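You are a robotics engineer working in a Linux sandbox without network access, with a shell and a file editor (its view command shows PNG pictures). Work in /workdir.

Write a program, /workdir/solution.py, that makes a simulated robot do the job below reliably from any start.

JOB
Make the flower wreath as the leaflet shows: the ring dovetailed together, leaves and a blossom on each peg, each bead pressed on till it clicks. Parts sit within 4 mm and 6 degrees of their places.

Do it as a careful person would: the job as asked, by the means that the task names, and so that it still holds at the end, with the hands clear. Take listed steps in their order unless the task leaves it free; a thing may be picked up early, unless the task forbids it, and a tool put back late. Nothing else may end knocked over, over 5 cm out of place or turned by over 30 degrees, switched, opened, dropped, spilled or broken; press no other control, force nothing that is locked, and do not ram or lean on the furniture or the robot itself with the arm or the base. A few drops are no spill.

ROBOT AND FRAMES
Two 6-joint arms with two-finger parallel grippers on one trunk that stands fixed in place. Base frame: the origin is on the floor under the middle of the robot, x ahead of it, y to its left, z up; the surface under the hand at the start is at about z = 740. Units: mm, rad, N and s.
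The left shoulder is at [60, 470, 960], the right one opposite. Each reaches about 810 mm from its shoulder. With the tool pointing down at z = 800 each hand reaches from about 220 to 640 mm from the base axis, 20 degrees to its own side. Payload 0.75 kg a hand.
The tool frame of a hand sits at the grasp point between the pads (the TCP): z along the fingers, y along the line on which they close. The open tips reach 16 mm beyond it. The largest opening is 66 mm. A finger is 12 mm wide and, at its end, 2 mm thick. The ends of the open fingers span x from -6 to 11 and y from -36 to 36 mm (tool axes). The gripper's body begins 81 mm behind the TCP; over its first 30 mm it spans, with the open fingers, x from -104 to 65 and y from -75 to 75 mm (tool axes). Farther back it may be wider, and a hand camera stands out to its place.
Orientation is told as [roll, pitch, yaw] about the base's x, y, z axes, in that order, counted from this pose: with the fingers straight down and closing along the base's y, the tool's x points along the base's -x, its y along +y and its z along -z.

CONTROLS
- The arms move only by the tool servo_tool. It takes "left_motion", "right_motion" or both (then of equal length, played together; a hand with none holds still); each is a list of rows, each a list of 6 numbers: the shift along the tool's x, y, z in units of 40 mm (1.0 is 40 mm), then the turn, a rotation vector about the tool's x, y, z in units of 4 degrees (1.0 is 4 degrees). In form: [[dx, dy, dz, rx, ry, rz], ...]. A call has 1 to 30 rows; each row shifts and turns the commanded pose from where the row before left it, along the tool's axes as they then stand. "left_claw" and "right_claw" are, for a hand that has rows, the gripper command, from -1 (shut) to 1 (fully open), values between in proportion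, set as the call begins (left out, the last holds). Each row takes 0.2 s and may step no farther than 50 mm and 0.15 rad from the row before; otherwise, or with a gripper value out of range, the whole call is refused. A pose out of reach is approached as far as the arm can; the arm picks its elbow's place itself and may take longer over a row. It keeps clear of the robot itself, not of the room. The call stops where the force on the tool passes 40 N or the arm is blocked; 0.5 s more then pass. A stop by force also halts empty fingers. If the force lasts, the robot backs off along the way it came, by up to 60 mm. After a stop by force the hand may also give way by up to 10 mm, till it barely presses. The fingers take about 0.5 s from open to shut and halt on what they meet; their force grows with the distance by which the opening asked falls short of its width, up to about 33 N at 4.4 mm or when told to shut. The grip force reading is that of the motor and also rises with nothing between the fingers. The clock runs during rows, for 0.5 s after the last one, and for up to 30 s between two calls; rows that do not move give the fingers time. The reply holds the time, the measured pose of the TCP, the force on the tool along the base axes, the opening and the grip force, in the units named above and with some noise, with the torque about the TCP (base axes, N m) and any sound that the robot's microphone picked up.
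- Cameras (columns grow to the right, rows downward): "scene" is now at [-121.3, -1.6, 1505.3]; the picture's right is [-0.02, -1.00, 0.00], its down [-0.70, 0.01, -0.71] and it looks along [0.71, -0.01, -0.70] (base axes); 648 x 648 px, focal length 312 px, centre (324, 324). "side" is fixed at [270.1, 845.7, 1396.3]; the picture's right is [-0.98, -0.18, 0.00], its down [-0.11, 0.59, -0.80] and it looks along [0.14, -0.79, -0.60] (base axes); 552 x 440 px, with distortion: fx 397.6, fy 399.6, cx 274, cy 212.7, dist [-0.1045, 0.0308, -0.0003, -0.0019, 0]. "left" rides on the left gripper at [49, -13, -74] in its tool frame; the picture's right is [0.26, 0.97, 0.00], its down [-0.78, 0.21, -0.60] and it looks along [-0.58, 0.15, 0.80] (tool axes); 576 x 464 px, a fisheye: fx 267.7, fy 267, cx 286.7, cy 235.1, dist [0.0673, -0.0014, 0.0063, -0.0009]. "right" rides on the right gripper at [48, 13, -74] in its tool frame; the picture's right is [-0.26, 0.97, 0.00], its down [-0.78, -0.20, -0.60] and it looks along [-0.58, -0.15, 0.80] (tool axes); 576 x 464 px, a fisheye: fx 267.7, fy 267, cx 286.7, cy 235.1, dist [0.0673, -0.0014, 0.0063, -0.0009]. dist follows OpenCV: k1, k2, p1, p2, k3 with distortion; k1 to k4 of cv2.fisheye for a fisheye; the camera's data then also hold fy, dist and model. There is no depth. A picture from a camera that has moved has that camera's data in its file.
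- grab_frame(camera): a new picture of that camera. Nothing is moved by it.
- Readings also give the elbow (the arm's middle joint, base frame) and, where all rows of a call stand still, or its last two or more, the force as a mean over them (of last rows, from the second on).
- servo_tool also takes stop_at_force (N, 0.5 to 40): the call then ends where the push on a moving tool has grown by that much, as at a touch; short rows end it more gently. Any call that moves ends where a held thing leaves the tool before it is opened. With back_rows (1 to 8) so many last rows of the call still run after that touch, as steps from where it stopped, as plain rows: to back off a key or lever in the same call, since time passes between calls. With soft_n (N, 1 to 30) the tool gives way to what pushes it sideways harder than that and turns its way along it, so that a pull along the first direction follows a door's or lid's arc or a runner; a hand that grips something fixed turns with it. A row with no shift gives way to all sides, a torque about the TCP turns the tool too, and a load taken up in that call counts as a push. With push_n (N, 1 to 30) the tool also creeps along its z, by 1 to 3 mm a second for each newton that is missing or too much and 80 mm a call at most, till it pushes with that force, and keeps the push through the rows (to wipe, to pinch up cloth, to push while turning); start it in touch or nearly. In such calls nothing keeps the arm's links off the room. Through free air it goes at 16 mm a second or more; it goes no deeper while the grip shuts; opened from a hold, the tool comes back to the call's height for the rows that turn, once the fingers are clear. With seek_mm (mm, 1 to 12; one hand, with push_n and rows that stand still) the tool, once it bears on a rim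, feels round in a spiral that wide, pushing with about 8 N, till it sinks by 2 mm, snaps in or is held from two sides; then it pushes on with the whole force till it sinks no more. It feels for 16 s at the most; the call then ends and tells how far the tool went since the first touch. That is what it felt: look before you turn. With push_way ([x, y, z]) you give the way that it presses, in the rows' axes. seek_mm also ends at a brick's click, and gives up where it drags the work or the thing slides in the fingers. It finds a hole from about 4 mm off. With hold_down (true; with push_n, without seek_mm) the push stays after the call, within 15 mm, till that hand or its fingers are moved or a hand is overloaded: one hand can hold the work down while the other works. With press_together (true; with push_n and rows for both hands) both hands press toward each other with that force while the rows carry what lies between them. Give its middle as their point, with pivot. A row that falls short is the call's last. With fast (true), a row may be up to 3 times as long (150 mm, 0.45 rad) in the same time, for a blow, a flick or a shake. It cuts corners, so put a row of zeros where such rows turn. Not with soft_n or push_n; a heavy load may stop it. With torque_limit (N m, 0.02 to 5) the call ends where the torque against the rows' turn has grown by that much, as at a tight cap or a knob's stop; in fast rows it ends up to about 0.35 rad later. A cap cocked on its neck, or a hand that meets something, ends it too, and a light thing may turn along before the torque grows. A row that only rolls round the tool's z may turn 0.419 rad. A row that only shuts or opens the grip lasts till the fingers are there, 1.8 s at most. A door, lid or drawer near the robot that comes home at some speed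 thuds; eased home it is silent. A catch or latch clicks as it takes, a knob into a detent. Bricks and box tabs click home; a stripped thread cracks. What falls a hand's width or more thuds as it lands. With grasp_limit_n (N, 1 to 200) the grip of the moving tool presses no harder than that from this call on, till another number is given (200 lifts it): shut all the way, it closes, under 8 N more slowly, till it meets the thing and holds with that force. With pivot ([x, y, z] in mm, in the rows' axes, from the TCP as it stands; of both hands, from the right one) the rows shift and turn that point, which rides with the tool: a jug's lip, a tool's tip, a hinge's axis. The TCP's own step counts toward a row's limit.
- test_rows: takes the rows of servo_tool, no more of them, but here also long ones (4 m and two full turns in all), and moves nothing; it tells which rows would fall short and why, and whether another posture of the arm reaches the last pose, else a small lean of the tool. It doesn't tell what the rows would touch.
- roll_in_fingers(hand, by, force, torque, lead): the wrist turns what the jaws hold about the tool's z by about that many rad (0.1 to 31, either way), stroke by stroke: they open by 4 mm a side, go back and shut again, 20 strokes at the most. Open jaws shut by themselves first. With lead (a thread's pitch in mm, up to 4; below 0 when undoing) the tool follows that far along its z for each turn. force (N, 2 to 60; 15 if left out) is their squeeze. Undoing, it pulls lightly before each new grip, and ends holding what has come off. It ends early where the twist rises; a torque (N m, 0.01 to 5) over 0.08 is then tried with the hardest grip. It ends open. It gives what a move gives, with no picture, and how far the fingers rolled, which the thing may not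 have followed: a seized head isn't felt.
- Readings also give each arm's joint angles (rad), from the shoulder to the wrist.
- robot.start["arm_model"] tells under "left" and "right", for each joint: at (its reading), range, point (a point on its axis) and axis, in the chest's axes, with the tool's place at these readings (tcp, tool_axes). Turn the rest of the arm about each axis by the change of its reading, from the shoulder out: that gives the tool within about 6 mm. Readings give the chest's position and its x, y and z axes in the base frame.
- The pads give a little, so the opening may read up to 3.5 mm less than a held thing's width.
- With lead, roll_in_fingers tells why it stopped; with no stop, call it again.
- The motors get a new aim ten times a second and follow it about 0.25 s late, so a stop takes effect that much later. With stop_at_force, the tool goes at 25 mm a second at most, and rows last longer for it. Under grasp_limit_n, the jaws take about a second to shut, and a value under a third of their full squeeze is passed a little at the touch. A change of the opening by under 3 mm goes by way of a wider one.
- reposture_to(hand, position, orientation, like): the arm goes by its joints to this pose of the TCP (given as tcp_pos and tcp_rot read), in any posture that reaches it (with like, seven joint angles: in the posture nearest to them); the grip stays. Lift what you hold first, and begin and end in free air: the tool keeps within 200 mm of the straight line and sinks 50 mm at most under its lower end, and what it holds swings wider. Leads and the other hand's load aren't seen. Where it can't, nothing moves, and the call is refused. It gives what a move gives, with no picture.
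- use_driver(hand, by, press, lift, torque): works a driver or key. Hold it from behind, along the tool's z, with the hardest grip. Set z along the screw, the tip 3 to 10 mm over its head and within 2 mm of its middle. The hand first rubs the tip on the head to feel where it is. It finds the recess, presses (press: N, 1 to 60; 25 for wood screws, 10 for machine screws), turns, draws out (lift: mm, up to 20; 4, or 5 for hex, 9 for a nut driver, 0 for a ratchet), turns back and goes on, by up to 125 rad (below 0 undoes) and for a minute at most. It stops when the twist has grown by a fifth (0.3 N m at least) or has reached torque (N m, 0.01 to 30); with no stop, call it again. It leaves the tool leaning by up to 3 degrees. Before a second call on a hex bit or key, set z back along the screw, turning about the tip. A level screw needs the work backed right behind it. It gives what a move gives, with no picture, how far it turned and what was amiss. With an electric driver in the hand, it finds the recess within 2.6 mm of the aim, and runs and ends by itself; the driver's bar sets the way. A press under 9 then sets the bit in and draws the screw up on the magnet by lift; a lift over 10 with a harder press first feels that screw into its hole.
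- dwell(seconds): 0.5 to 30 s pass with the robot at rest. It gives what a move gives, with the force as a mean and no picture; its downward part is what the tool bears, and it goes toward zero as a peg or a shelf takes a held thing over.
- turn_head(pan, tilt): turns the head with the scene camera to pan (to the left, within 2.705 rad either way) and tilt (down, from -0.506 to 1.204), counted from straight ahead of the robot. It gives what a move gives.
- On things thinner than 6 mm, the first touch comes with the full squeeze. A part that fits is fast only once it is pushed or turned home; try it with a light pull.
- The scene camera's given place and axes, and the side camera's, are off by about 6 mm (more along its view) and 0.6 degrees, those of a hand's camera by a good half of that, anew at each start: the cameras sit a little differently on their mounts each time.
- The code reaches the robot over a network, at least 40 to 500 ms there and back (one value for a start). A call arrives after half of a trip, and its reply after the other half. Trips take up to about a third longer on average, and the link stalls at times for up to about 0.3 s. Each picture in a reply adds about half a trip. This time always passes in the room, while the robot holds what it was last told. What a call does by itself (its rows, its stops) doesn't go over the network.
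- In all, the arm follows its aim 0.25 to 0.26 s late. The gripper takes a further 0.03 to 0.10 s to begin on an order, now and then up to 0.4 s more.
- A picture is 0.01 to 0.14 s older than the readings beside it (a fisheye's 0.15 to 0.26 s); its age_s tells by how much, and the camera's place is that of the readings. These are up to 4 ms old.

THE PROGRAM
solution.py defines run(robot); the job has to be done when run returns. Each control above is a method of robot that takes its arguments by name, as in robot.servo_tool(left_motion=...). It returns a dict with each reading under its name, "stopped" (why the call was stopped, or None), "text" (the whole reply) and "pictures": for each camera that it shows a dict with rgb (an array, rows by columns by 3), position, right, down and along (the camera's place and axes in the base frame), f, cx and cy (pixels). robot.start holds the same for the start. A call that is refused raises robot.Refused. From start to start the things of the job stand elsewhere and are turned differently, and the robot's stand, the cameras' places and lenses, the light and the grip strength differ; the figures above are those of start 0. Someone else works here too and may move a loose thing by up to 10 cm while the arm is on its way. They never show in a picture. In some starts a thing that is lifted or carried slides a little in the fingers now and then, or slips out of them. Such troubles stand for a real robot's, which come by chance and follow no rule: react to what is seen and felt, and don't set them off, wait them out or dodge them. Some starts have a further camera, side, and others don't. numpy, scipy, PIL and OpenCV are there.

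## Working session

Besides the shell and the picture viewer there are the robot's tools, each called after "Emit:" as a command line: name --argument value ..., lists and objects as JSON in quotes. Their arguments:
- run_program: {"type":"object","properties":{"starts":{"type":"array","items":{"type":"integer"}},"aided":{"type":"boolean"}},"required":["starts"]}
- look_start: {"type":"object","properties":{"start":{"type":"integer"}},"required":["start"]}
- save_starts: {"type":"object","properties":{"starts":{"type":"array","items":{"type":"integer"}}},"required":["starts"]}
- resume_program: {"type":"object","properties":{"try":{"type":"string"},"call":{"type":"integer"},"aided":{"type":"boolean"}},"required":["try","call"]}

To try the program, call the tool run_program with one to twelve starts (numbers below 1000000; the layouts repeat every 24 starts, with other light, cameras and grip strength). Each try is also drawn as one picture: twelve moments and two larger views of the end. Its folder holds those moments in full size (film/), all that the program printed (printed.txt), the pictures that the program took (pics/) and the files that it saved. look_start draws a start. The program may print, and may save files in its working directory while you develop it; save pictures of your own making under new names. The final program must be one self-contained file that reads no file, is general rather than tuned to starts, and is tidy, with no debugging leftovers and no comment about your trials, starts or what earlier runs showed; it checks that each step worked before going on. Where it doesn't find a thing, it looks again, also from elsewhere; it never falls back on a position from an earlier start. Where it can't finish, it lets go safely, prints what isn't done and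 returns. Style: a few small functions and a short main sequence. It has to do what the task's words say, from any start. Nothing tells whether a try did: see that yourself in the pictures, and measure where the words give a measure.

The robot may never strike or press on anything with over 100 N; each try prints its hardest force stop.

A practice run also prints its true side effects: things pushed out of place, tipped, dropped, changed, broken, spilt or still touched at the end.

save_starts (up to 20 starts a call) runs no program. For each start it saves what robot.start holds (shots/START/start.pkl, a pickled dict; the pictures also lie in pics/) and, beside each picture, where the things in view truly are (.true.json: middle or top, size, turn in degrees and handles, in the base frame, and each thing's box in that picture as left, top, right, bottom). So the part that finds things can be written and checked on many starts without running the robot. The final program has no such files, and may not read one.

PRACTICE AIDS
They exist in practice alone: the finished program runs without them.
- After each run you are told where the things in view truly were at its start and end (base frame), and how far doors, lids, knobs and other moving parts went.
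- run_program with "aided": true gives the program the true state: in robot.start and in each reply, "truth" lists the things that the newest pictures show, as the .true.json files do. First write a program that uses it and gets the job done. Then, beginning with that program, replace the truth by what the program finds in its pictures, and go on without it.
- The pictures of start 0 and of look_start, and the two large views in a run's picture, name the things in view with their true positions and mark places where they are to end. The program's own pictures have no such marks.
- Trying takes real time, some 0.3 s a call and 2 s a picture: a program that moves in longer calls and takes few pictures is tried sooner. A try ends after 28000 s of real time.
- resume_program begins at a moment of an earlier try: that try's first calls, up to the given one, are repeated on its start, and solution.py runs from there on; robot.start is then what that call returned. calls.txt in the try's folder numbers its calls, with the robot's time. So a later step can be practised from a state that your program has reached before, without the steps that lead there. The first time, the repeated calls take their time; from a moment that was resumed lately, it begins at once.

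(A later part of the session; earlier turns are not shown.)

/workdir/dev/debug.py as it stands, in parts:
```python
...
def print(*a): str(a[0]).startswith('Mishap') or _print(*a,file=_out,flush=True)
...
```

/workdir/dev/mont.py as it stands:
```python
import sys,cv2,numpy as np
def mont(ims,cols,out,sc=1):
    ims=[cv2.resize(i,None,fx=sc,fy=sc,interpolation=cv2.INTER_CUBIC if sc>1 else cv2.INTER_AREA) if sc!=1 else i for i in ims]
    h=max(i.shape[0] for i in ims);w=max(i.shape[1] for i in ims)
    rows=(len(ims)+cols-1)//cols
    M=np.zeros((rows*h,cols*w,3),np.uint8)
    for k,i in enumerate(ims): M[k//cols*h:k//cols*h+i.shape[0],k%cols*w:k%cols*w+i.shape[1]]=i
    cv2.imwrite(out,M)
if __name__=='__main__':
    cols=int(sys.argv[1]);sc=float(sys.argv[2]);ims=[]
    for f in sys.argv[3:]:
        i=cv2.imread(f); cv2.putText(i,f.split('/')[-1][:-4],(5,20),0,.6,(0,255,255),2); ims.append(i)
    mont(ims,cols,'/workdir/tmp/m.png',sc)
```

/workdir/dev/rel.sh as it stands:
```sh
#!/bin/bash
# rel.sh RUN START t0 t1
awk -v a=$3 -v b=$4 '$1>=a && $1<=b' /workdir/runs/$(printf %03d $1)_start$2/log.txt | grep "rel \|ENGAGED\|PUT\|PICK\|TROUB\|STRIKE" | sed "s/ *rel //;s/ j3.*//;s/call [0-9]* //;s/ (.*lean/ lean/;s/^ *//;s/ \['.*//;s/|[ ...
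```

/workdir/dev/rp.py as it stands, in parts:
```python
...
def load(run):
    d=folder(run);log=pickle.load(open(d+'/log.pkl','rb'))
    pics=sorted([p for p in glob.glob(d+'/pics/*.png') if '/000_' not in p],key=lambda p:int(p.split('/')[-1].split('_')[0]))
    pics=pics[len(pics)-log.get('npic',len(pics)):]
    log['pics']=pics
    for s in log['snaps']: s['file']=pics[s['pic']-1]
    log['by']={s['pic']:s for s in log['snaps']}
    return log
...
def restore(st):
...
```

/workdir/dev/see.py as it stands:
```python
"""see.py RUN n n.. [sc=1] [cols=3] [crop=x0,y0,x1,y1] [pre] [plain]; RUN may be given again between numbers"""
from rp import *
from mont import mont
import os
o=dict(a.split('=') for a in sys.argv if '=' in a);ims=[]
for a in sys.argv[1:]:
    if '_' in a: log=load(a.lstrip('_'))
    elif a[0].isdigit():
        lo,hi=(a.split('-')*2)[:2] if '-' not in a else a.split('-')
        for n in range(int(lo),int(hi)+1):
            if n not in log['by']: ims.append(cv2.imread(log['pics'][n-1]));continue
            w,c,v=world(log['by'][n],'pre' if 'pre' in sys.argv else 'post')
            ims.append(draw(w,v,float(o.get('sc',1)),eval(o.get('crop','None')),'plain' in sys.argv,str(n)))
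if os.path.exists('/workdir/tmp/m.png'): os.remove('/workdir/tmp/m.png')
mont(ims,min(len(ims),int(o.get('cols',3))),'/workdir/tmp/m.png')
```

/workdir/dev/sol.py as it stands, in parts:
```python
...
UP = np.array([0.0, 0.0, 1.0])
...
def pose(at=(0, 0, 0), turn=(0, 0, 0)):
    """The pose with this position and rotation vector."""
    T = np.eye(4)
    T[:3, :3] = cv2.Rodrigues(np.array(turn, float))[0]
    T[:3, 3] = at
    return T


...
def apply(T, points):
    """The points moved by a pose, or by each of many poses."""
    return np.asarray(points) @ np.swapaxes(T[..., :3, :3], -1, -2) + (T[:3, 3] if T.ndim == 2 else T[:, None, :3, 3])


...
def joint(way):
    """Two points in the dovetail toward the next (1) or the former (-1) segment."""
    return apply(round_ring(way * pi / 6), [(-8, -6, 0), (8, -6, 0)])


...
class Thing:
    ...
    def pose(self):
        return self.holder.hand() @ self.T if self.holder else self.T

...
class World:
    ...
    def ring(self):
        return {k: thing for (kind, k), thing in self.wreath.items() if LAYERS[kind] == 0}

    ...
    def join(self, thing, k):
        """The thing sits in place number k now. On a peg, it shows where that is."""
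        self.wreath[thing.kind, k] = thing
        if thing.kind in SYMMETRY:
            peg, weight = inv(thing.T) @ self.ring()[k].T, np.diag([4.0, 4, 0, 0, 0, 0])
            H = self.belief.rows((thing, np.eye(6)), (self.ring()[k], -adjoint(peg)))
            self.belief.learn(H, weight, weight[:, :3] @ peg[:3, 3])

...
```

View /workdir/tmp/m.png

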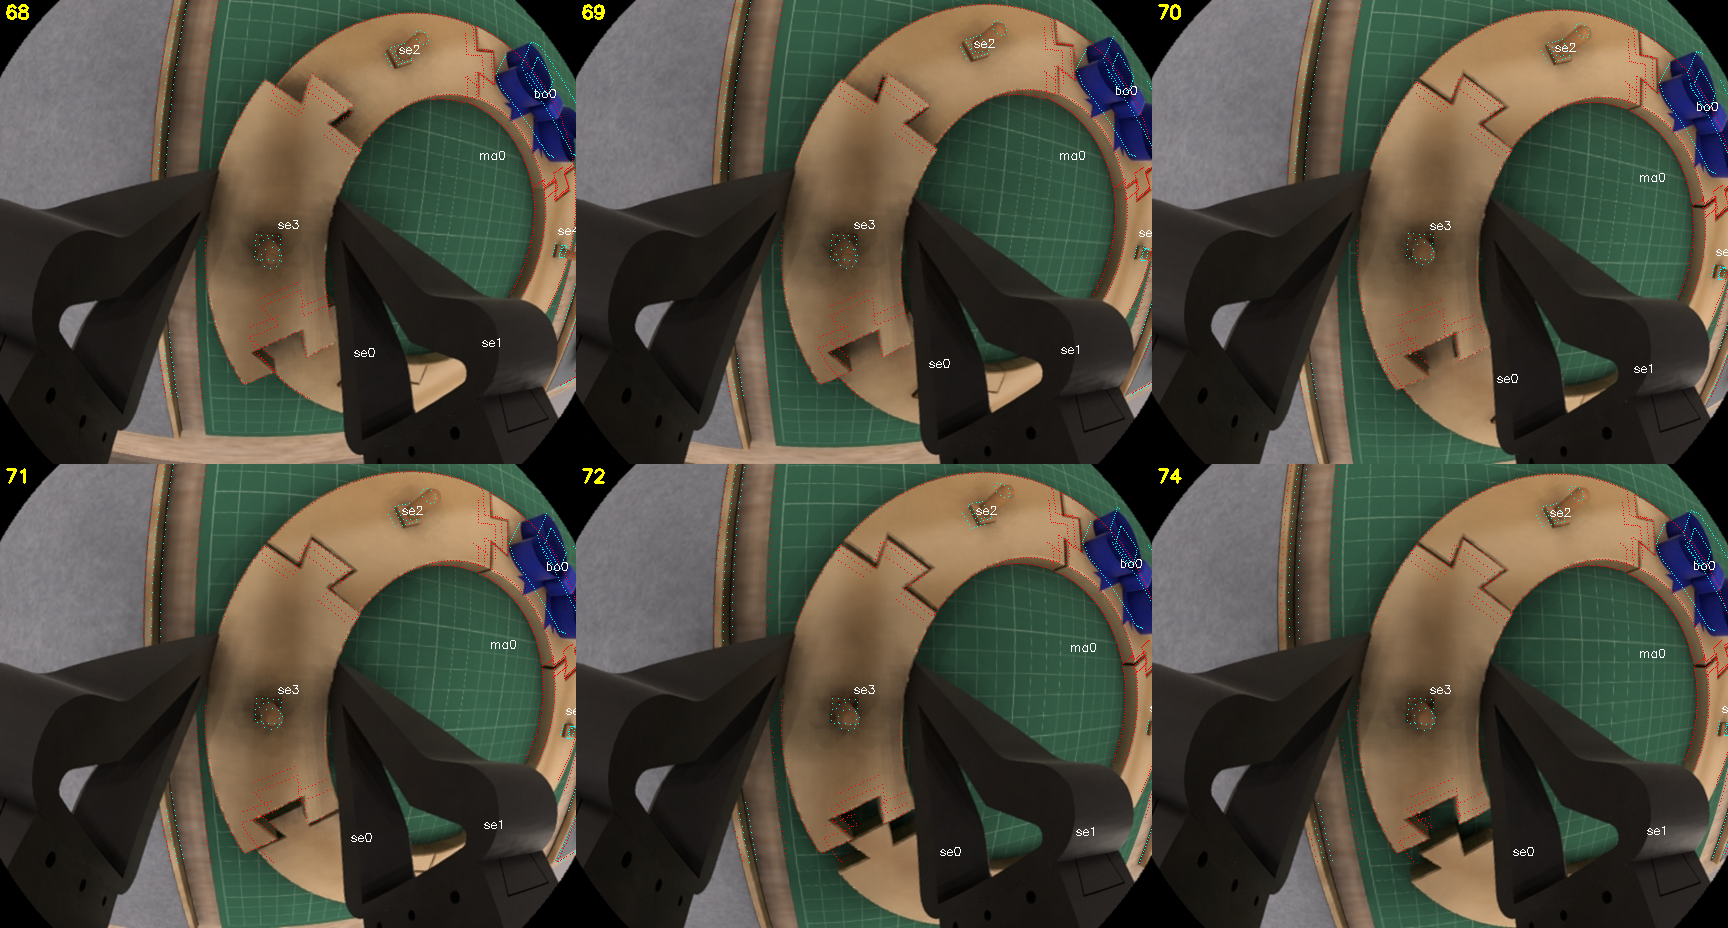

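```bash
cd /workdir && cat dev/rp.py; cat dev/yawerr.py; cat dev/t_ring.py
```

```text
"""replay helpers: load(run) ; world(snap,'pre'|'post') -> (world, camera, view)"""
from sol import *
import pickle,glob,zlib,sys,time
np.set_printoptions(precision=2,suppress=True,linewidth=200)
def f(T): return '(%.1f %.1f %.1f y%.1f t%.1f)'%(*T[:3,3],np.degrees(yaw_of(T)),np.degrees(tilt_of(T)))
def s6(s): return '[%.2f %.2f %.2f|%.2f %.2f %.2f]'%(*s[:3],*np.degrees(s[3:]))
def folder(run):
    a,b=run.split('_') if '_' in run else (None,run)
    return sorted(glob.glob('/workdir/runs/%s_start%s'%('%03d'%int(a) if a else '*',b)))[-1]
def load(run):
    d=folder(run);log=pickle.load(open(d+'/log.pkl','rb'))
    pics=sorted([p for p in glob.glob(d+'/pics/*.png') if '/000_' not in p],key=lambda p:int(p.split('/')[-1].split('_')[0]))
    pics=pics[len(pics)-log.get('npic',len(pics)):]
    log['pics']=pics
    for s in log['snaps']: s['file']=pics[s['pic']-1]
    log['by']={s['pic']:s for s in log['snaps']}
    return log
def name(w,t): return t.kind[:2]+str(w.of_kind(t.kind).index(t))
def thing(w,n): return [t for t in w.boards+w.parts+w.fixtures if name(w,t)==n][0]
def restore(st):
    w=World.__new__(World);w.robot=None;w.wreath={};w.lost=set();w.belief=Belief();w.boards,w.parts,w.fixtures=[],[],[]
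    if st['P']:
        P=np.frombuffer(zlib.decompress(st['P'])).reshape(st['n'],st['n']);w.belief.P=P+np.triu(P,1).T
    cams=[]
    for cls,d in zip((Head,Arm,Arm),st['cams']):
        c=cls.__new__(cls);c.__dict__.update({k:(v.copy() if hasattr(v,'copy') else v) for k,v in d.items()});c.belief=w.belief;c.held=None;cams.append(c);w.belief.nodes.append(c)
    w.head,w.arms=cams[0],cams[1:];w.middle=st['middle']
    for kind,T,holder,span,g,*more in st['things']:
        t=Thing(kind,T.copy());getattr(w,g).append(t)
        if more: t.__dict__.update(more[0])
        if span is not None: t.span=span;w.belief.nodes.append(t)
        if holder: t.holder=w.arms[holder=='right'];t.holder.held=t
    for k,v in st.get('extra',{}).items(): setattr(w,k,{a:thing(w,b) for a,b in v.items()})
    return w
def world(s,which='pre'):
    w=restore(s[which]);cam={'head':w.head,'left':w.arms[0],'right':w.arms[1]}[s['cam']]
    v=View(dict(s['meta'],rgb=cv2.imread(s['file'])[...,::-1]),cam.eye(),cam.cast)
    if cam is not w.head: cam.hide_hand(v)
    return w,cam,v
def draw(w,v,sc=1,crop=None,plain=False,label=''):
    im=np.uint8(v.rgb[...,::-1]);x0,y0=0,0
    if crop: x0,y0,x1,y1=crop;im=im[y0:y1,x0:x1]
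    im=cv2.resize(im,None,fx=sc,fy=sc,interpolation=cv2.INTER_CUBIC)
    for t in [] if plain else w.boards+w.parts+w.fixtures:
        T=t.pose
        if (inv(v.T)@T)[2,3]<0: continue
        for so in t.solids:
            p=so.edges(lambda p:v.pixels(p,T),apply(inv(T),v.T[:3,3]))[0]
            if not len(p): continue
            px=v.pixels(p,T)
            for q,ok in zip(px,v.shows(px)):
                c=((q-(x0,y0)+.5)*sc-.5).round().astype(int)
                if ok and 0<=c[0]<im.shape[1] and 0<=c[1]<im.shape[0]: im[c[1]:c[1]+1+(sc>1.4),c[0]:c[0]+1+(sc>1.4)]=(0,0,255) if so.hue else (255,255,0)
        c=(v.pixels(t.at[None])[0]-(x0,y0))*sc
        if abs(c).max()<3000: cv2.putText(im,name(w,t),(int(c[0])+12,int(c[1])-12),0,.4,(255,255,255),1)
    cv2.putText(im,label,(5,18),0,.6,(0,255,255),2)
    return im
def refilter(log,first,last):
    """runs the filter anew over snaps first..last (no handling in between)"""
    w=restore(log['by'][first]['pre'])
    for n in range(first,last+1):
        if n not in log['by']: continue
        s=log['by'][n];w0,c0,v=world(s);c=([w.head]+w.arms)[([w0.head]+w0.arms).index(c0)]
        c.mount,c.opening,c.cast=c0.mount,c0.opening,c0.cast;c.note(c.shoulder@chain(c0.q));v.T=c.eye()
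        seen=w.study(c,v,[thing(w,a) for a in s['wanted']])
        yield n,w,c,v,seen
"""yawerr.py RUN: pictures at which the mean yaw error of the ring, or its true pose, changes"""
from rp import *
runs=sys.argv[1:] if '_' in sys.argv[1] else ['%s_%s'%(sys.argv[1],d.split('start')[1]) for d in sorted(glob.glob('/workdir/runs/%03d_start*'%int(sys.argv[1])),key=lambda d:int(d.split('start')[1]))]
for r in runs:
    log=load(r);last=None;out=[]
    for s in log['snaps']:
        b=[t for t in s['truth'] or [] if t['name']=='bow segment']
        if not b or ('bow',0) not in s['post']['extra']['wreath']: continue
        T=[t[1] for t in s['post']['things'] if t[0]=='bow'][0]
        e=(np.degrees(yaw_of(T))-b[0]['yaw']-90+180)%360-180;now=np.r_[e,b[0]['yaw'],b[0]['centre'][:2]]
        if last is None or (abs(now-last)>(1.8,3.5,6,6)).any():
            out.append('#%d%s n%d err%.1f true(%d %d y%d)'%(s['pic'],s['cam'][0],len(s['post']['extra']['wreath']),e,*now[2:],now[1]));last=now
    print(r,'; '.join(out[:12]))
"""re-studies every picture with a ring from its logged prior: ring yaw error before/after, rejected fits"""
from rp import *
import sol
me=World.measure;ev=[]
def m(w,t,a,v,slack=0*NUDGE):
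    r=me(w,t,a,v,slack)
    if r and slack.any() and t in w.wreath.values(): ev.append('S'+name(w,t))
    return r
World.measure=m
un=World.unsettle
def u(w,t,c):
    if t in w.wreath.values(): ev.append('u'+name(w,t))
    un(w,t,c)
World.unsettle=u
fs=sol.find_seam;sm=[]
def g(*a):
    r=fs(*a)
    if r is not None: sm.append(r)
    return r
sol.find_seam=g
for r in sys.argv[1:]:
    log=load(r);out=[];n=ns=0;t0=time.process_time()
    for s in log['snaps']:
        if len(s['pre']['extra']['wreath'])<2: continue
        w,c,v=world(s);ev.clear();sm.clear();ring=list(w.ring().values());y=[yaw_of(t.T) for t in ring]
        seen=w.study(c,v,[thing(w,n) for n in s['wanted']]);n+=1;ns+=bool(sm)
        d=np.degrees(np.mean([(yaw_of(t.T)-a+pi)%(2*pi)-pi for t,a in zip(ring,y)]))
        none=seen.isdisjoint(w.wreath.values()) and any(name(w,t) in s['seen'] for t in w.wreath.values())
        if abs(d)>.9 or none or any(e[0]=='S' for e in ev): out.append('#%d %+.1f %s%s%s'%(s['pic'],d,np.round(sm,1),'NONE'*none,''.join(ev)))
    print(r,n,'seams in',ns,'%.2fs'%((time.process_time()-t0)/max(n,1)),len(out),'; '.join(out[:9]),flush=True)
```

```bash
cd /workdir && cat src/c_vision.py
```

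```text
# ----------------------------------------------------------------------------- pictures

# Colours as (log red/green, log green/blue), counted from the grey of the trays' felt.
HUES = {"wood": (0.21, 0.38), "green": (-0.45, 0.59), "mat": (-0.45, 0.24),
        "blue": (-0.30, -0.16), "purple": (0.36, -0.39), "pink": (0.42, -0.12), "navy": (0, -0.8),
        "yellow": (0.13, 0.72), "table": (0.17, 0.23)}
GAMMA = 2.2


def chroma(rgb):
    """The colour without its brightness. Highlights, which a camera flattens, are stretched again."""
    levels = np.log(rgb + 4.0 + np.maximum(rgb - 200, 0) ** 2 / 50)
    return levels[..., :2] - levels[..., 1:]


def camera_pose(picture):
    """The camera's pose as the robot reads it."""
    u, _, v = np.linalg.svd(np.array([picture["right"], picture["down"], picture["along"]], float).T)
    T = pose(picture["position"])
    T[:3, :3] = u @ v
    return T


class View:
    """A picture with its lens, the pose it was taken from, its colour cast and its blind parts."""

    def __init__(self, picture, T, cast):
        self.rgb, self.T, self.cast = np.float32(picture["rgb"]), T, cast
        self.focal = np.array([picture["f"], picture.get("fy", picture["f"])])
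        self.centre = np.array([picture["cx"], picture["cy"]])
        self.fisheye = picture.get("model") == "fisheye"
        self.bend = np.r_[1, picture.get("dist", [])[:4 if self.fisheye else 2]][::-1]
        self.blind = cv2.dilate(np.uint8(cv2.blur(self.rgb.max(2), (5, 5)) < 5), np.ones((15, 15)))

    def pixels(self, points, T=None):
        """Where points show, given in the frame T or else in the base frame."""
        seen = apply(inv(self.T) if T is None else inv(self.T) @ T, points)
        off = np.hypot(seen[..., 0], seen[..., 1]) + 1e-9
        angle = np.arctan2(off, seen[..., 2])
        angle = angle if self.fisheye else np.tan(np.minimum(angle, 1.4))
        radius = angle * np.polyval(self.bend, np.minimum(angle, 1.5) ** 2)
        return seen[..., :2] * (radius / off)[..., None] * self.focal + self.centre

    def rays(self, pixels):
        """The sight lines through these pixels, along the base axes."""
        flat = (pixels - self.centre) / self.focal
        angle = radius = norm(flat, axis=-1, keepdims=True)
        for _ in range(10):
            angle = radius / np.polyval(self.bend, angle ** 2)
        angle = angle if self.fisheye else np.arctan(angle)
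        return np.concatenate([unit(flat) * np.sin(angle), np.cos(angle)], -1) @ self.T[:3, :3].T

    def shows(self, pixels):
        return sample(self.blind, pixels, 1) == 0

    def shown_share(self, solid, T):
        return self.shows(self.pixels(at_height(solid.rim, 0), T)).mean()

    def contrast(self, solid, poses):
        """For each pose of a board, how much more of its colour shows just within its rim than just outside."""
        inner, outer = (self.pixels(at_height(solid.rim[::4] * size, solid.high), poses) for size in (0.93, 1.07))
        within, outside = (self.likeness(sample(self.rgb, pixels), solid.hue) for pixels in (inner, outer))
        return ((within - outside) * self.shows(inner) * self.shows(outer)).sum(1)

    def likeness(self, rgb, hue):
        """How well colours match a hue, from 0 to 1."""
        if hue == "black":
            return np.clip(1.2 - rgb.mean(-1) / 130, 0, 1)
        colour = chroma(rgb) - self.cast
        if hue == "felt":
            return np.clip(1.25 - norm(colour, axis=-1) / 0.25, 0, 1)
        a, b = np.array(HUES[hue]) / np.dot(HUES[hue], HUES[hue])
        along, across = colour @ (a, b), abs(colour @ (-b, a))
        return np.clip(np.minimum(along - 1.5 * across, 9 if hue == "yellow" else 5 - 2 * along), 0, 1)


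def find_edges(view, solid, T, others, reach):
    """Seeks the solid's edges up to reach pixels from where they should show.

    others are (solid, pose) pairs that may hide it. Gives for each edge point that should show:
    the point, its normal, the pixel found, its weight (0 if none) and whether it must be found.
    """
    eye = view.T[:3, 3]
    points, normals, faint, side = solid.edges(lambda p: view.pixels(p, T), apply(inv(T), eye))
    places = view.pixels(points, T)
    if not len(points):
        return points, normals, places, side, faint
    visible = view.shows(places + 3 * normals) & view.shows(places - 3 * normals)
    if type(solid) is Plate:
        visible &= solid.crossings(points, apply(inv(T), eye))[0] > -0.4
    for other, where in others:
        local = apply(inv(where) @ T, points)
        before, anywhere = other.crossings(local, apply(inv(where), eye))
        visible &= before > 0.8
        if other is solid is BOARD:
            visible &= (other.beside(local) > 8) | (abs(local - points)[:, 2] > 2.5)
        if other.hue == solid.hue:
            faint |= anywhere < 1.5
    points, normals, faint, side, places = (a[visible] for a in (points, normals, faint, side, places))
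    if not len(points):
        return points, normals, places, side, faint
    run = np.arange(-reach - 2, reach + 2.1, 0.5)
    rgb = sample(view.rgb, places[:, None] + normals[:, None] * run[:, None])
    match, run = view.likeness(rgb, solid.hue), run[4:-4]
    light = rgb ** GAMMA
    change, contrast = rgb[:, 2:-6] - rgb[:, 6:-2], norm(light[:, 2:-6] - light[:, 6:-2], axis=-1)
    darker, paler = change.sum(-1) > 0, np.clip(5 * (match[:, :-8] - match[:, 8:]), 0, 1)
    on_wood = 0.25 * darker * (solid is BOARD) * (side[:, None] <= 1.5)
    right_way = np.where(faint[:, None], darker, np.maximum(paler, on_wood))
    near = abs(run) <= np.where((side > 3.5) & (reach < 6), side / 2, reach)[:, None]
    score = norm(change, axis=-1) * np.clip(2 * match[:, :-8] - 0.5, 0, 1) * right_way * near
    rows, peak = np.arange(len(points)), score.argmax(1)
    for _ in range(3):
        peak = peak.clip(1, len(run) - 2)
        a, b, c = (contrast[rows, peak + k] for k in (-1, 0, 1))
        offset = run[peak] + 0.25 * (c - a) / np.maximum(2 * b - a - c, abs(c - a) + 1e-6)
        peak += np.argmax([a, b, c], 0) - 1
    found = (score.max(1) > 8) & (b >= a) & (b >= c)
    weight = found * np.where(faint, 0.3, 1) / (1 + (side * (side <= 3.5)) ** 2)
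    return points, normals, places + normals * offset[:, None], weight, ~faint


class Fit:
    """The pose near T in which the solids best match the picture's edges.

    prior is T's covariance and guess a better pose to begin with. share is the part of the
    outline that was found again; (weight, pull) is the measurement in information form.
    """

    def __init__(self, view, solids, T, prior, others=(), guess=None):
        self.step = np.zeros(6) if guess is None else step_to(T, guess)
        scale, size = view.focal[0] / norm(T[:3, 3] - view.T[:3, 3]), abs(solids[0].outline).max()
        doubt = 3 * scale * np.sqrt(prior[0, 0] + prior[1, 1] + prior[5, 5] * size ** 2 / 2)
        first = min(doubt, max(8, size / 8) * scale) if guess is None else min(7, max(3, size / 16) * scale)
        for reach in [r for r in (16, 11, 7, 5) if r <= first] + [3, 2]:
            now = stepped(T, self.step)
            edges = [find_edges(view, s, now, [(o, now) for o in solids if o is not s] + list(others), reach)
                     for s in solids if s.hue]
            points, normals, found, trust, needed = (np.concatenate(column) for column in zip(*edges))
            self.hits = self.share = self.merit = 0
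            if (trust > 0).sum() < 8:
                return
            for _ in range(3):
                miss = self.improve(view, T, prior, points, normals, found, trust, reach)
        self.T = stepped(T, self.step)
        hit = (trust > 0) & (abs(miss) < 1.1)
        columns = points[:, :2] @ (1, 1j)
        self.hits, self.share = int(hit.sum()), np.isin(columns[needed], columns[hit]).sum() / max(needed.sum(), 1)
        self.merit = self.hits * self.share

    def improve(self, view, T, prior, points, normals, found, trust, reach):
        """One robust Gauss-Newton step. Gives each edge's miss in pixels."""
        nudges = np.vstack([np.zeros(3), 0.01 * np.eye(3)])[:, None]
        misses = ((view.pixels(points + nudges, stepped(T, self.step)) - found) * normals).sum(-1)
        miss, slope = misses[0], (misses[1:] - misses[0]).T / 0.01
        J = np.c_[slope, np.cross(points, slope)]
        trust = trust / (1 + (4 * miss / reach) ** 2)
        trust = trust / ((0.15 * reach) ** 2 * max(1, trust.sum() / 25))
        self.weight = (J.T * trust) @ J
        self.pull = self.weight @ self.step - J.T @ (trust * miss)
        self.step = solve(self.weight + inv(prior), self.pull)
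        return miss


def best_fit(view, solids, T, prior, others, guesses, thorough=False):
    """The best fit from any guess. With thorough, a segment that fits poorly is also tried slid and tipped."""
    fit = max((Fit(view, solids, T, prior, others, guess) for guess in guesses), key=lambda fit: fit.merit)
    for _ in range(2):
        if not (thorough and solids[0] is BOARD and 0.3 < fit.share < 0.8):
            break
        away = pose(5 * unit((fit.T - view.T)[:3, 3] * (1, 1, 0)))
        guesses = [shift @ fit.T @ change for shift in (pose(), away)
                   for change in (pose(), round_ring(0.09), round_ring(-0.09), about("y", 0.2), about("y", -0.2))]
        fit = max([fit] + [Fit(view, solids, T, prior, others, guess) for guess in guesses], key=lambda fit: fit.merit)
    return fit


def find_seam(view, T, others):
    """How far round the ring the dark seam at a segment's socket shows from where it should; None if unclear."""
    ends = (BOARD.beside(apply(round_ring(-pi / 3), at_height(BOARD.rim, 0))) < 1) & (abs(norm(BOARD.rim + (RING, 0), axis=1) - RING) < 19.5)
    slides = np.arange(-20, 20.1, 0.4)
    poses = T @ np.array([round_ring(slide / RING) for slide in slides])
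    lines = np.array([apply(poses, at_height(BOARD.widened(out)[ends], BOARD.high)) for out in (-1.2, 0.3, 1.8)])
    pixels, eye = view.pixels(lines), view.T[:3, 3]
    clear = view.shows(pixels[1]) & (norm(lines[1] - eye, axis=-1) < 200)
    for other, where in others if clear.any() else ():
        before = other.crossings(apply(inv(where), lines[1].reshape(-1, 3)), apply(inv(where), eye))[0]
        clear &= before.reshape(clear.shape) > 2
    left, middle, right = (np.log(sample(view.rgb, line).sum(-1) + 15) for line in pixels)
    scores = ((np.minimum(left, right) - middle).clip(-0.1, 0.3) * clear).sum(1) / (clear.sum(1) + 14)
    best = slides[scores.argmax()]
    if scores.max() > max(0.06, 2 * scores[abs(slides - best) > 3].max()):
        return np.average(slides, weights=(scores - 0.6 * scores.max()).clip(0))
    return None


def bead_misfits(view, at):
    """For each way that a bead can lie, how badly its outline and its dark bore match the picture."""
    ways, run = polar(1, np.arange(48) * pi / 24), np.arange(4, 15, 0.1)
    scale, centre = view.focal[0] / norm(at - view.T[:3, 3]), view.pixels(at[None])[0]
    red, _, blue = sample(view.rgb, centre + scale * ways[:, None] * run[:, None]).transpose(2, 0, 1)
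    yellow = (red - blue) / (red + blue + 8)
    inner, edge = np.median(yellow[:, :25]), np.full(48, 40)
    for _ in range(2):
        outer = np.minimum(yellow[range(48), edge + 18], inner - 0.2).clip(0)
        edge = np.cumsum((yellow[:, :90] > (inner + outer[:, None]) / 2) - 0.3, 1).argmax(1)
    lies = pose(at) @ BEAD_LIES
    outlines = (view.pixels(apply(lies, BEAD.points)) - centre) / scale
    misses = ((ways * run[edge, None]) @ ways.T).max(0) - (outlines @ ways.T).max(1)
    shifts = misses @ ways / 24
    bore, rim = (sample(view.rgb, view.pixels(apply(lies, at_height(disc(radius), z))) + scale * shifts[:, None])[..., 0]
                 for radius, z in ((1.8, -6.3), (5.6, -7)))
    brightness = bore.mean(1) / (np.percentile(rim, 30, axis=1) + 1e-3)
    facing = np.clip(3 * lies[:, :3, 2] @ unit(at - view.T[:3, 3]) - 0.5, 0, 1)
    return (misses - shifts @ ways.T).std(1) + facing * np.clip(brightness - 0.85, -0.3, 0.15)


def slopes_of(image, blur):
    return np.dstack(np.gradient(cv2.GaussianBlur(np.float32(image), (0, 0), blur)))


def search(view, kind, low, high, z, count):
    """The count best places for a thing that lies flat at height z, between the corners low and high.

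    Gives (score, pose) pairs, best first. The score is the share of the outline where its colour ends.
    """
    solid = SHAPES[kind][0]
    cell = 2 if solid is BOARD else 1.5 if kind in SETS else 4
    half = int((norm(solid.outline, axis=1).max() + 8) / cell)
    axes = [np.arange(a - half * cell, b + (half + 1) * cell, cell) for a, b in zip(low, high)]
    pixels = view.pixels(at_height(np.stack(np.meshgrid(*axes), -1), z + solid.high * (kind != "bead")))
    rgb, shown = sample(view.rgb, pixels), view.shows(pixels)
    match = view.likeness(rgb, solid.hue)
    slopes = slopes_of(match, 1)
    inside = np.clip(2.5 * cv2.dilate(match, np.ones((5, 5))) - 0.5, 0, 1)
    slopes *= (inside * cv2.erode(np.uint8(shown), None) / (norm(slopes, axis=-1) + 0.02))[..., None]
    if kind not in SETS:
        yaws = radians(np.arange(-12.5, 13, 2.5))
    else:
        yaws = [0] if kind == "bead" else np.arange(0, 2 * pi / SYMMETRY.get(kind, 1), radians(7.5))
    best, turn = -np.inf, 0.0
    for yaw in yaws:
        stamp = np.zeros((2 * half + 1,) * 2, np.float32)
        outline = apply(about("z", yaw), at_height(solid.outline, 0))[:, :2]
        stamp = slopes_of(cv2.fillPoly(stamp, [np.int32((outline / cell + half) * 16)], 1, shift=4), 0.7)
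        score = cv2.matchTemplate(slopes, stamp / norm(stamp, axis=-1).sum(), cv2.TM_CCORR)
        best, turn = np.maximum(best, score), np.where(score > best, yaw, turn)
    if solid is BOARD:
        ribbon = cv2.dilate(np.float32(view.likeness(rgb, "navy") > 0.3) * shown, np.ones((4, 4)))
        best *= (cv2.GaussianBlur(ribbon, (0, 0), 15 / cell)[half:-half, half:-half] > 0.08) == (kind == "bow")
    places = []
    for _ in range(count):
        _, score, _, (column, row) = cv2.minMaxLoc(best)
        places.append((score, pose((axes[0][column + half], axes[1][row + half], z), UP * turn[row, column])))
        cv2.circle(best, (column, row), int(0.8 * np.ptp(solid.outline, axis=0).min() / cell), -9, -1)
    return places
```

```bash
cd /workdir && cat src/b_parts.py && python3 - <<'E'
import sys;sys.path.insert(0,'dev')
from rp import *
log=load('21_23');s=log['by'][67]
for t in s['truth']:
    if 'segment' in t['name']: print(t)
E
```

```text
# ------------------------------------------------------------------ shapes of the parts

class Plate:
    """A flat outline (counter-clockwise) between two heights. With no hue it only hides others."""

    def __init__(self, outline, low, high, hue=None):
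        self.outline, self.low, self.high, self.hue = np.array(outline, float), low, high, hue
        sides = np.roll(self.outline, -1, 0) - self.outline
        corner, share = along_loop(self.outline, int(min(norm(sides, axis=1).sum() / 1.7, 400)))
        self.rim = self.outline[corner] + sides[corner] * share
        self.ways = at_height(unit(sides[corner]), 0)
        self.cell = max(0.25, np.ptp(self.outline) / 600)
        self.origin = self.outline.min(0) - 12
        filled = np.zeros(((np.ptp(self.outline, axis=0) + 24) / self.cell).astype(int)[::-1], np.uint8)
        cv2.fillPoly(filled, [np.int32((self.outline - self.origin) / self.cell * 16)], 1, shift=4)
        self.field = self.cell * (cv2.distanceTransform(1 - filled, cv2.DIST_L2, 5)
                                  - cv2.distanceTransform(filled, cv2.DIST_L2, 5))

    def beside(self, points):
        """How far the points lie outside the outline (12 mm at most)."""
        return np.minimum(sample(self.field, (points[..., :2] - self.origin) / self.cell, 12), 12)

    def widened(self, margin):
        """The rim's points, each moved outward by the margin."""
        return self.rim + margin * self.ways[:, [1, 0]] * (1, -1)

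    def crossings(self, points, eye):
        """For the sight lines to the points: how far they miss the solid before the points, and at all."""
        way = unit(eye - points)
        run = (np.linspace(self.low, self.high, 5)[:, None] - points[:, 2]) / (way[:, 2] + 1e-9)
        miss = self.beside(points + run[..., None] * way)
        return np.where(run > 1.2, miss, 12).min(0), miss.min(0)

    def edges(self, pixels, eye):
        """Edge points, their normals in the picture, which are creases, and the side's width in pixels."""
        count = len(self.rim)
        points = np.vstack([at_height(self.rim, self.high), at_height(self.rim, self.low)])
        ways = np.tile(self.ways, (2, 1))
        places = pixels(points)
        normals = unit(pixels(points + 0.1 * ways) - places)[:, ::-1] * (-1, 1)
        facing = (eye - points)[:, 0] * ways[:, 1] > (eye - points)[:, 1] * ways[:, 0]
        side = facing * np.tile(abs(((places[:count] - places[count:]) * normals[:count]).sum(1)), 2)
        upper = np.arange(2 * count) < count
        keep = upper | (side > 3.5)
        return points[keep], normals[keep], (upper & (side > 1.5))[keep], side[keep]


class Lump(Plate):
    """The convex hull of some points."""

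    def __init__(self, points, hue):
        self.points = np.array(points, float)
        hull = cv2.convexHull(np.float32(self.points[:, :2]))[:, 0]
        super().__init__(hull, self.points[:, 2].min(), self.points[:, 2].max(), hue)

    def edges(self, pixels, eye, count=48):
        places = pixels(self.points)
        hull = cv2.convexHull(np.float32(places), returnPoints=False)[:, 0]
        corner, share = along_loop(places[hull], count)
        a, b = hull[corner], hull[(corner + 1) % len(hull)]
        normals = unit(places[b] - places[a])[:, ::-1] * (1, -1)
        return self.points[a] * (1 - share) + self.points[b] * share, normals, np.zeros(count, bool), np.zeros(count)


def lathe(profile):
    return np.vstack([at_height(polar(r, np.arange(32) * pi / 16), z) for r, z in profile])


def oblong(x, y):
    return np.array([(x, y), (-x, y), (-x, -y), (x, -y)]) / 2


def disc(radius, at=(0, 0)):
    return polar(radius, np.arange(16) * pi / 8) + at


def segment_outline():
    """A sixth of the ring about its peg, x outward: the socket lies at +y, the tab at -y."""
    def end(sign, corners):
        return apply(about("z", sign * pi / 6), at_height(np.array(corners) + (RING, 0), 0))[:, :2]
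    socket = end(1, [(6.6, -0.3), (10.1, -12.6), (-10.1, -12.6), (-6.6, -0.3)])
    tab = end(-1, [(-5.9, 0.3), (-9.5, -12), (9.5, -12), (5.9, 0.3)])
    outer, inner = (polar(r, np.linspace(-1, 1, 91) * (pi / 6 - 0.3 / r)) for r in (RING + 21, RING - 21))
    return np.vstack([outer, socket, inner[::-1], tab]) - (RING, 0)


def leaf_outline():
    quarter = np.array([(47, 0), (42.9, 3.6), (38, 6.7), (33.1, 8.4), (29.1, 8.8), (31.8, 12.2), (33.8, 16.6),
                        (35.2, 21.2), (30, 22.1), (24.8, 22.3), (19.5, 20.7), (14.7, 16.8), (10.3, 10.2)])
    half = np.vstack([quarter, (quarter * (-1, 1))[:0:-1]])
    return np.vstack([half, -half]) * 1.005


def petal_outline(tip, long, wide, turn):
    """Five ellipses with these half axes, reaching out to the radius tip."""
    angle = radians(np.linspace(-36, 36, 15)[:-1])
    middle = tip - long
    a, b = (np.cos(angle) / long) ** 2 + (np.sin(angle) / wide) ** 2, middle * np.cos(angle) / long ** 2
    radius = (b + np.sqrt(b * b - a * ((middle / long) ** 2 - 1))) / a
    return np.vstack([polar(radius, angle + turn + k * 2 * pi / 5) for k in range(5)])


RING = 95
TABLE, MAT, PEG_TOP = 740, 743, 30
BLOSSOM_ORDER = ("blue", "purple", "pink", "purple", "blue")
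BOARD = Plate(segment_outline(), 0, 8.7, "wood")
RIBBON = Plate([(15, 28), (10, 34), (-9, 34), (-13, 27), (-13, -27), (-9, -34), (10, -34), (15, -28)], 9, 26)
BEAD = Lump(lathe([(7.3, -7), (7.75, -4.4), (8, -1.9), (8, 0.8), (7.6, 3.1), (6.8, 4.7), (5.6, 5.8), (3.8, 6.5),
                   (0.5, 6.9)]), "yellow")
SHAPES = {
    "mat": [Plate(oblong(340, 270), 2.5, 3, "mat")],
    "tray": [Plate(oblong(334, 294), 9.9, 10, "felt"), Plate(oblong(340, 300), 0, 9.5)],
    "foot": [Plate(oblong(40, 420), 0, 0, "felt")],
    "leaflet": [Plate(oblong(300, 430), 0, 2)],
    "bow": [BOARD, RIBBON, Plate(oblong(16, 20) + (30, 0), 3, 6)],
    "segment": [BOARD, Plate(disc(2.9), 14, PEG_TOP), Plate(oblong(8, 8), 9, 14)],
    "leaf": [Plate(leaf_outline(), 0, 4, "green")],
    "bead": [BEAD],
    **{hue: [Plate(petal_outline(28, 13.6, 10.9, 0), 0, 3, hue),
             Plate(petal_outline(19.15, 9.1, 7.3, pi / 5), 3, 6, hue)] for hue in set(BLOSSOM_ORDER)},
}
SETS = {"bow": 1, "segment": 5, "leaf": 5, "blue": 2, "purple": 2, "pink": 1, "bead": 5}
RESTING = {**dict.fromkeys(SETS, TABLE + 20), "mat": TABLE, "tray": TABLE, "bow": MAT, "segment": TABLE + 5,
           "bead": TABLE + 10}
SEATS = {**dict.fromkeys(BLOSSOM_ORDER, pose((0, 0, 14))), "bow": pose(), "segment": pose(),
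         "leaf": pose((0, 0, 10), pi / 2 * UP), "bead": pose((0, 0, 27))}
PLACES = {**dict.fromkeys(SETS, (1, 2, 3, 4, 5)), "bow": (0,), "blue": (1, 5), "purple": (2, 4), "pink": (3,)}
PARTS_AREA, BOARDS_AREA = np.array([((250, -720), (800, 800)), ((380, -520), (580, 560))])
LAYERS = {**dict.fromkeys(BLOSSOM_ORDER, 2), "bow": 0, "segment": 0, "leaf": 1, "bead": 3}
BEAD_LIES = np.array([pose(), about("y", pi)] + [about("z", k * pi / 15) @ about("y", tilt)
                                                 for k in range(30) for tilt in radians([82, 115, 148])])
SYMMETRY = {"leaf": 2, "blue": 5, "purple": 5, "pink": 5}

# One finger, from the middle of its tip's inner edge: x toward the camera, y outward, z ahead.
TIP = np.array([(4.95, 0, 0), (-4.95, 0, 0), (4.95, 1.63, 0), (-10.35, 1.5, -15.55), (8.03, 8.67, -15.55),
                (-8.35, 4.67, -15.55)])
FINGER = np.array([(5, 0, 0), (-5, 0, 0), (5, 1.7, 0), (-5, 1.7, 0), (16, 5, -55), (16, 27, -55), (-29, 7, -72),
                   (-29, 30, -72), (16, 7, -75), (16, 30, -75)])
KNUCKLE = np.array([(x, y, z) for x, z in ((17, -55), (23, -61), (25, -68), (21, -75), (-20, -100))
                    for y in (6, 28)])


def round_ring(angle):
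    """From a segment's frame to the frame that much farther round the ring."""
    return pose((-RING, 0, 0), angle * UP) @ pose((RING, 0, 0))


def spins(kind):
    """The turns about its axis that leave a part as it was."""
    count = 12 if kind == "bead" else SYMMETRY.get(kind, 1)
    return np.array([about("z", 2 * pi * k / count) for k in range(count)])


def joint(way):
    """Two points in the dovetail toward the next (1) or the former (-1) segment."""
    return apply(round_ring(way * pi / 6), [(-8, -6, 0), (8, -6, 0)])


def bead_height(tilt):
    """How high a bead's middle lies when its axis leans that far."""
    return -apply(about("y", tilt), BEAD.points)[:, 2].min()
{'name': 'bow segment', 'centre': [532.0, -135.0, 756.0], 'size': [120.0, 70.0, 26.0], 'yaw': -120.0, 'tilt': 0, 'foot_top_z': [743.0, 769.0]}
{'name': 'ring segment', 'centre': [445.0, -172.0, 758.0], 'size': [120.0, 52.0, 30.0], 'yaw': 178.0, 'tilt': 0, 'foot_top_z': [743.0, 773.0]}
{'name': 'ring segment', 'centre': [459.0, 10.0, 815.0], 'size': [120.0, 52.0, 30.0], 'yaw': -3.0, 'tilt': 4, 'foot_top_z': [795.0, 835.0]}
{'name': 'ring segment', 'centre': [370.0, -123.0, 758.0], 'size': [120.0, 52.0, 30.0], 'yaw': 117.0, 'tilt': 0, 'foot_top_z': [743.0, 773.0]}
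{'name': 'ring segment', 'centre': [376.0, -33.0, 758.0], 'size': [120.0, 52.0, 30.0], 'yaw': 57.0, 'tilt': 0, 'foot_top_z': [743.0, 773.0]}
{'name': 'ring segment', 'centre': [525.0, -40.0, 758.0], 'size': [120.0, 52.0, 30.0], 'yaw': -59.0, 'tilt': 0, 'foot_top_z': [743.0, 773.0]}
```

```bash
cd /workdir && cat > dev/gap.py <<'E'
"""gap.py RUN[_S].. : estimated / true excess width of the last gap, picture by picture"""
from rp import *
def true_segments(s):
    return [pose(t['centre'],radians(t['yaw']+90)*UP)@pose((5,2.3,0)) for t in s['truth'] or [] if 'segment' in t['name'] and t['foot_top_z'][0]<745 and t['tilt']<3]
def gap(a,b): # a before the gap, b after it
    d=apply(b,joint(-1)).mean(0)-apply(a,joint(1)).mean(0);return norm(d[:2])-norm(joint(1).mean(0)-joint(-1).mean(0))
if __name__=='__main__':
  runs=sys.argv[1:] if '_' in sys.argv[1] else ['%s_%s'%(sys.argv[1],d.split('start')[1]) for d in sorted(glob.glob('/workdir/runs/%03d_start*'%int(sys.argv[1])),key=lambda d:int(d.split('start')[1]))]
  for r in runs:
    log=load(r);out=[];last=None
    for s in log['snaps']:
        w=restore(s['post']);ring=w.ring()
        if len(ring)!=5: continue
        k=[k for k in range(6) if k not in ring][0];a,b=ring[(k-1)%6].T,ring[(k+1)%6].T;ts=true_segments(s)
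        near=[min(ts,key=lambda T:norm((T-x)[:2,3])) for x in(a,b)] if ts else []
        tr=gap(*near) if near and all(norm((T-x)[:2,3])<30 for T,x in zip(near,(a,b))) else np.nan
        now=np.array([gap(a,b),tr])
        if last is None or (abs(now-last)>1.4).any() or np.isnan(last[1])>np.isnan(tr): out.append('#%d %.1f/%.0f'%(s['pic'],*now));last=now
    print(r,'; '.join(out[:14]))
E
python3 dev/gap.py 21; python3 dev/gap.py 20
```

```text
21_12 #67 -1.0/6; #71 -1.0/7
21_13 #126 -10.8/-6
21_14 #54 6.3/8; #58 7.9/8; #62 7.7/1; #63 6.4/-5; #75 5.5/-6; #77 5.7/-9; #79 6.2/-7; #81 7.3/-9; #83 7.0/-12; #87 5.9/-15; #88 6.6/-13; #91 3.6/-13; #94 0.6/-13; #96 -1.3/-11
21_15 #60 -3.0/-2; #72 -3.9/2; #74 -4.0/6; #76 -4.1/10; #77 -4.2/8; #78 -4.2/10; #81 -4.4/8; #84 -4.1/11; #88 -4.0/13; #89 -4.2/11; #92 -4.1/13; #94 -4.0/15; #97 -1.9/16; #111 17.1/17
21_16 #67 1.0/1; #80 2.5/1; #82 1.9/-1; #86 0.8/-3; #87 0.7/-2; #91 0.2/1; #92 0.0/-1; #93 0.3/1; #102 1.3/-1; #106 1.2/1
21_17 #65 -0.2/0; #70 1.3/2; #72 1.8/1
21_18 #52 -2.8/-3; #63 -1.8/1; #64 0.5/-1; #65 0.5/-7; #66 0.9/-8; #67 1.0/-11; #68 -0.2/-15; #71 -0.4/-13; #81 0.3/-10; #82 0.3/-13; #83 0.3/-12; #88 -7.7/-11; #92 -9.1/-11; #105 -9.0/-9
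21_19 #60 -2.4/-1; #65 -2.0/2; #67 -0.5/3; #69 0.2/5; #74 2.0/2; #77 1.4/-0
21_20 #65 -0.6/1; #71 1.0/1
21_21 #65 1.5/9
21_22 #108 0.1/1
21_23 #65 -11.2/-9; #67 -9.7/-9; #70 -8.5/1; #71 -7.1/9; #72 -6.2/13; #73 -5.7/16; #74 -5.2/20
20_0 #58 -2.1/-2; #65 -1.0/1; #78 -0.3/3; #85 1.1/2; #92 3.1/3; #94 4.7/4; #98 6.1/6; #101 5.9/0; #102 5.7/-1; #103 4.6/-4; #105 4.6/-6; #107 3.3/-8; #108 3.1/-10; #113 2.8/-7
20_1 #51 2.9/3; #56 3.7/-0; #58 2.2/-2; #60 1.8/-5; #62 0.2/-6; #65 -2.0/-7; #68 -1.1/-1; #71 2.0/1
20_2 #54 -0.1/-1; #66 1.8/-0; #192 5.1/nan; #194 6.6/nan; #203 5.1/nan; #232 2.5/nan; #235 5.7/nan
20_3 #55 -1.8/4; #62 -1.2/8; #64 2.1/8
20_4 #75 3.3/2; #80 3.4/-0; #81 5.0/2; #83 6.6/2; #107 4.7/2; #112 5.6/-2; #113 1.7/-2; #114 1.1/-5; #116 1.2/-3; #120 1.4/-1; #122 2.4/1; #124 2.8/-1
20_5 
20_6 
20_7 #54 3.6/2; #60 3.2/4; #65 4.5/7; #70 5.6/1; #71 3.6/0; #72 3.4/-4; #73 1.7/-4; #74 1.5/0
20_8 #54 2.2/1
20_9 #52 0.1/6; #60 0.9/8; #62 1.6/10; #63 2.5/8; #121 0.4/0
20_10 #50 -0.1/-1; #55 0.1/1; #56 1.9/1
20_11 #53 -3.1/-3; #59 -2.6/-2; #65 -1.3/-0; #68 1.1/-1
```

```bash
cd /workdir && dev/rel.sh 21 12 380 600 | cut -c1-1500; python3 dev/see.py 21_12 70 72 74 21_21 68 70 72 cols=3
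```

```text
383 TROUBLE the right arm stopped: stopped in row 19 (right hand): the held thing left the tool; the commanded pose is now 393 PICK se4 right cost 4.2 w42 lean 19 at [0.  0.  3.5] to (450.7 -81.2 743.0 y-58.5 t0.0) 426[-0.7 1.7 9.0|3.7 0.5 0.0] 428[0.3 -2.1 14.5|0.3 -0.0 0.2] 435[0.1 0.2 6.0|0.5 -0.1 0.0] 435  ENGAGED 442 PUT se4 (449.8 -79.9 742.8 y-58.7 t0.0) 4[0.5 -1.4 0.3|-0.1 -0.1 -0.2] 459 STRIKE bo0 (352.2 86.9 743.0 y117.8 t0.1) 459 PICK bo0 left cost 1.3 w42 lean 11 at [ -2.1 -19.8   3.5] to (350.8 83.0 743.0 y122.0 t0.0) 490[-0.3 -0.2 6.3|-1.2 0.8 -0.5] 490  ENGAGED 496 PUT bo0 (348.4 81.3 743.0 y122.9 t0.0) 496 PICK se2 left cost 2.3 w42 lean 25 at [0.  0.  4.2] to (355.2 -83.1 743.0 y-118.9 t0.0) 534[0.2 0.4 6.1|3.0 -0.2 0.5] 534  ENGAGED 540 PUT se2 (355.0 -82.4 742.8 y-118.6 t0.0) 3[-0.0 -0.5 -0.0|0.0 0.0 -0.3] 540 PICK se1 left cost 2.7 w42 lean 11 at [ -1.7 -18.1   3.5] to (305.3 -2.0 743.0 y-177.8 t0.0) 578[1.7 0.8 11.2 ;0.6 1.2 2.5|-1.3 1.2 0.7] 580[1.4 -0.6 11.8 ;1.2 -0.4 0.9|-2.7 0.2 0.1] 585[0.6 -2.0 5.6 ;0.7 -1.4 2.0|-2.1 0.7 -0.4] 585  ENGAGED 592 PUT se1 (303.9 -0.8 742.9 y-178.4 t0.0) 0[0.2 -0.6 0.0|0.0 -0.1 -0.5] 2[0.5 0.1 -0.1|0.0 0.0 0.9] 592 PICK le0 right cost 1.2 w20 lean 11 at [-0.8  0.   0.5] to (303.9 -0.8 753.0 y-88.4 t0.0) 
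```

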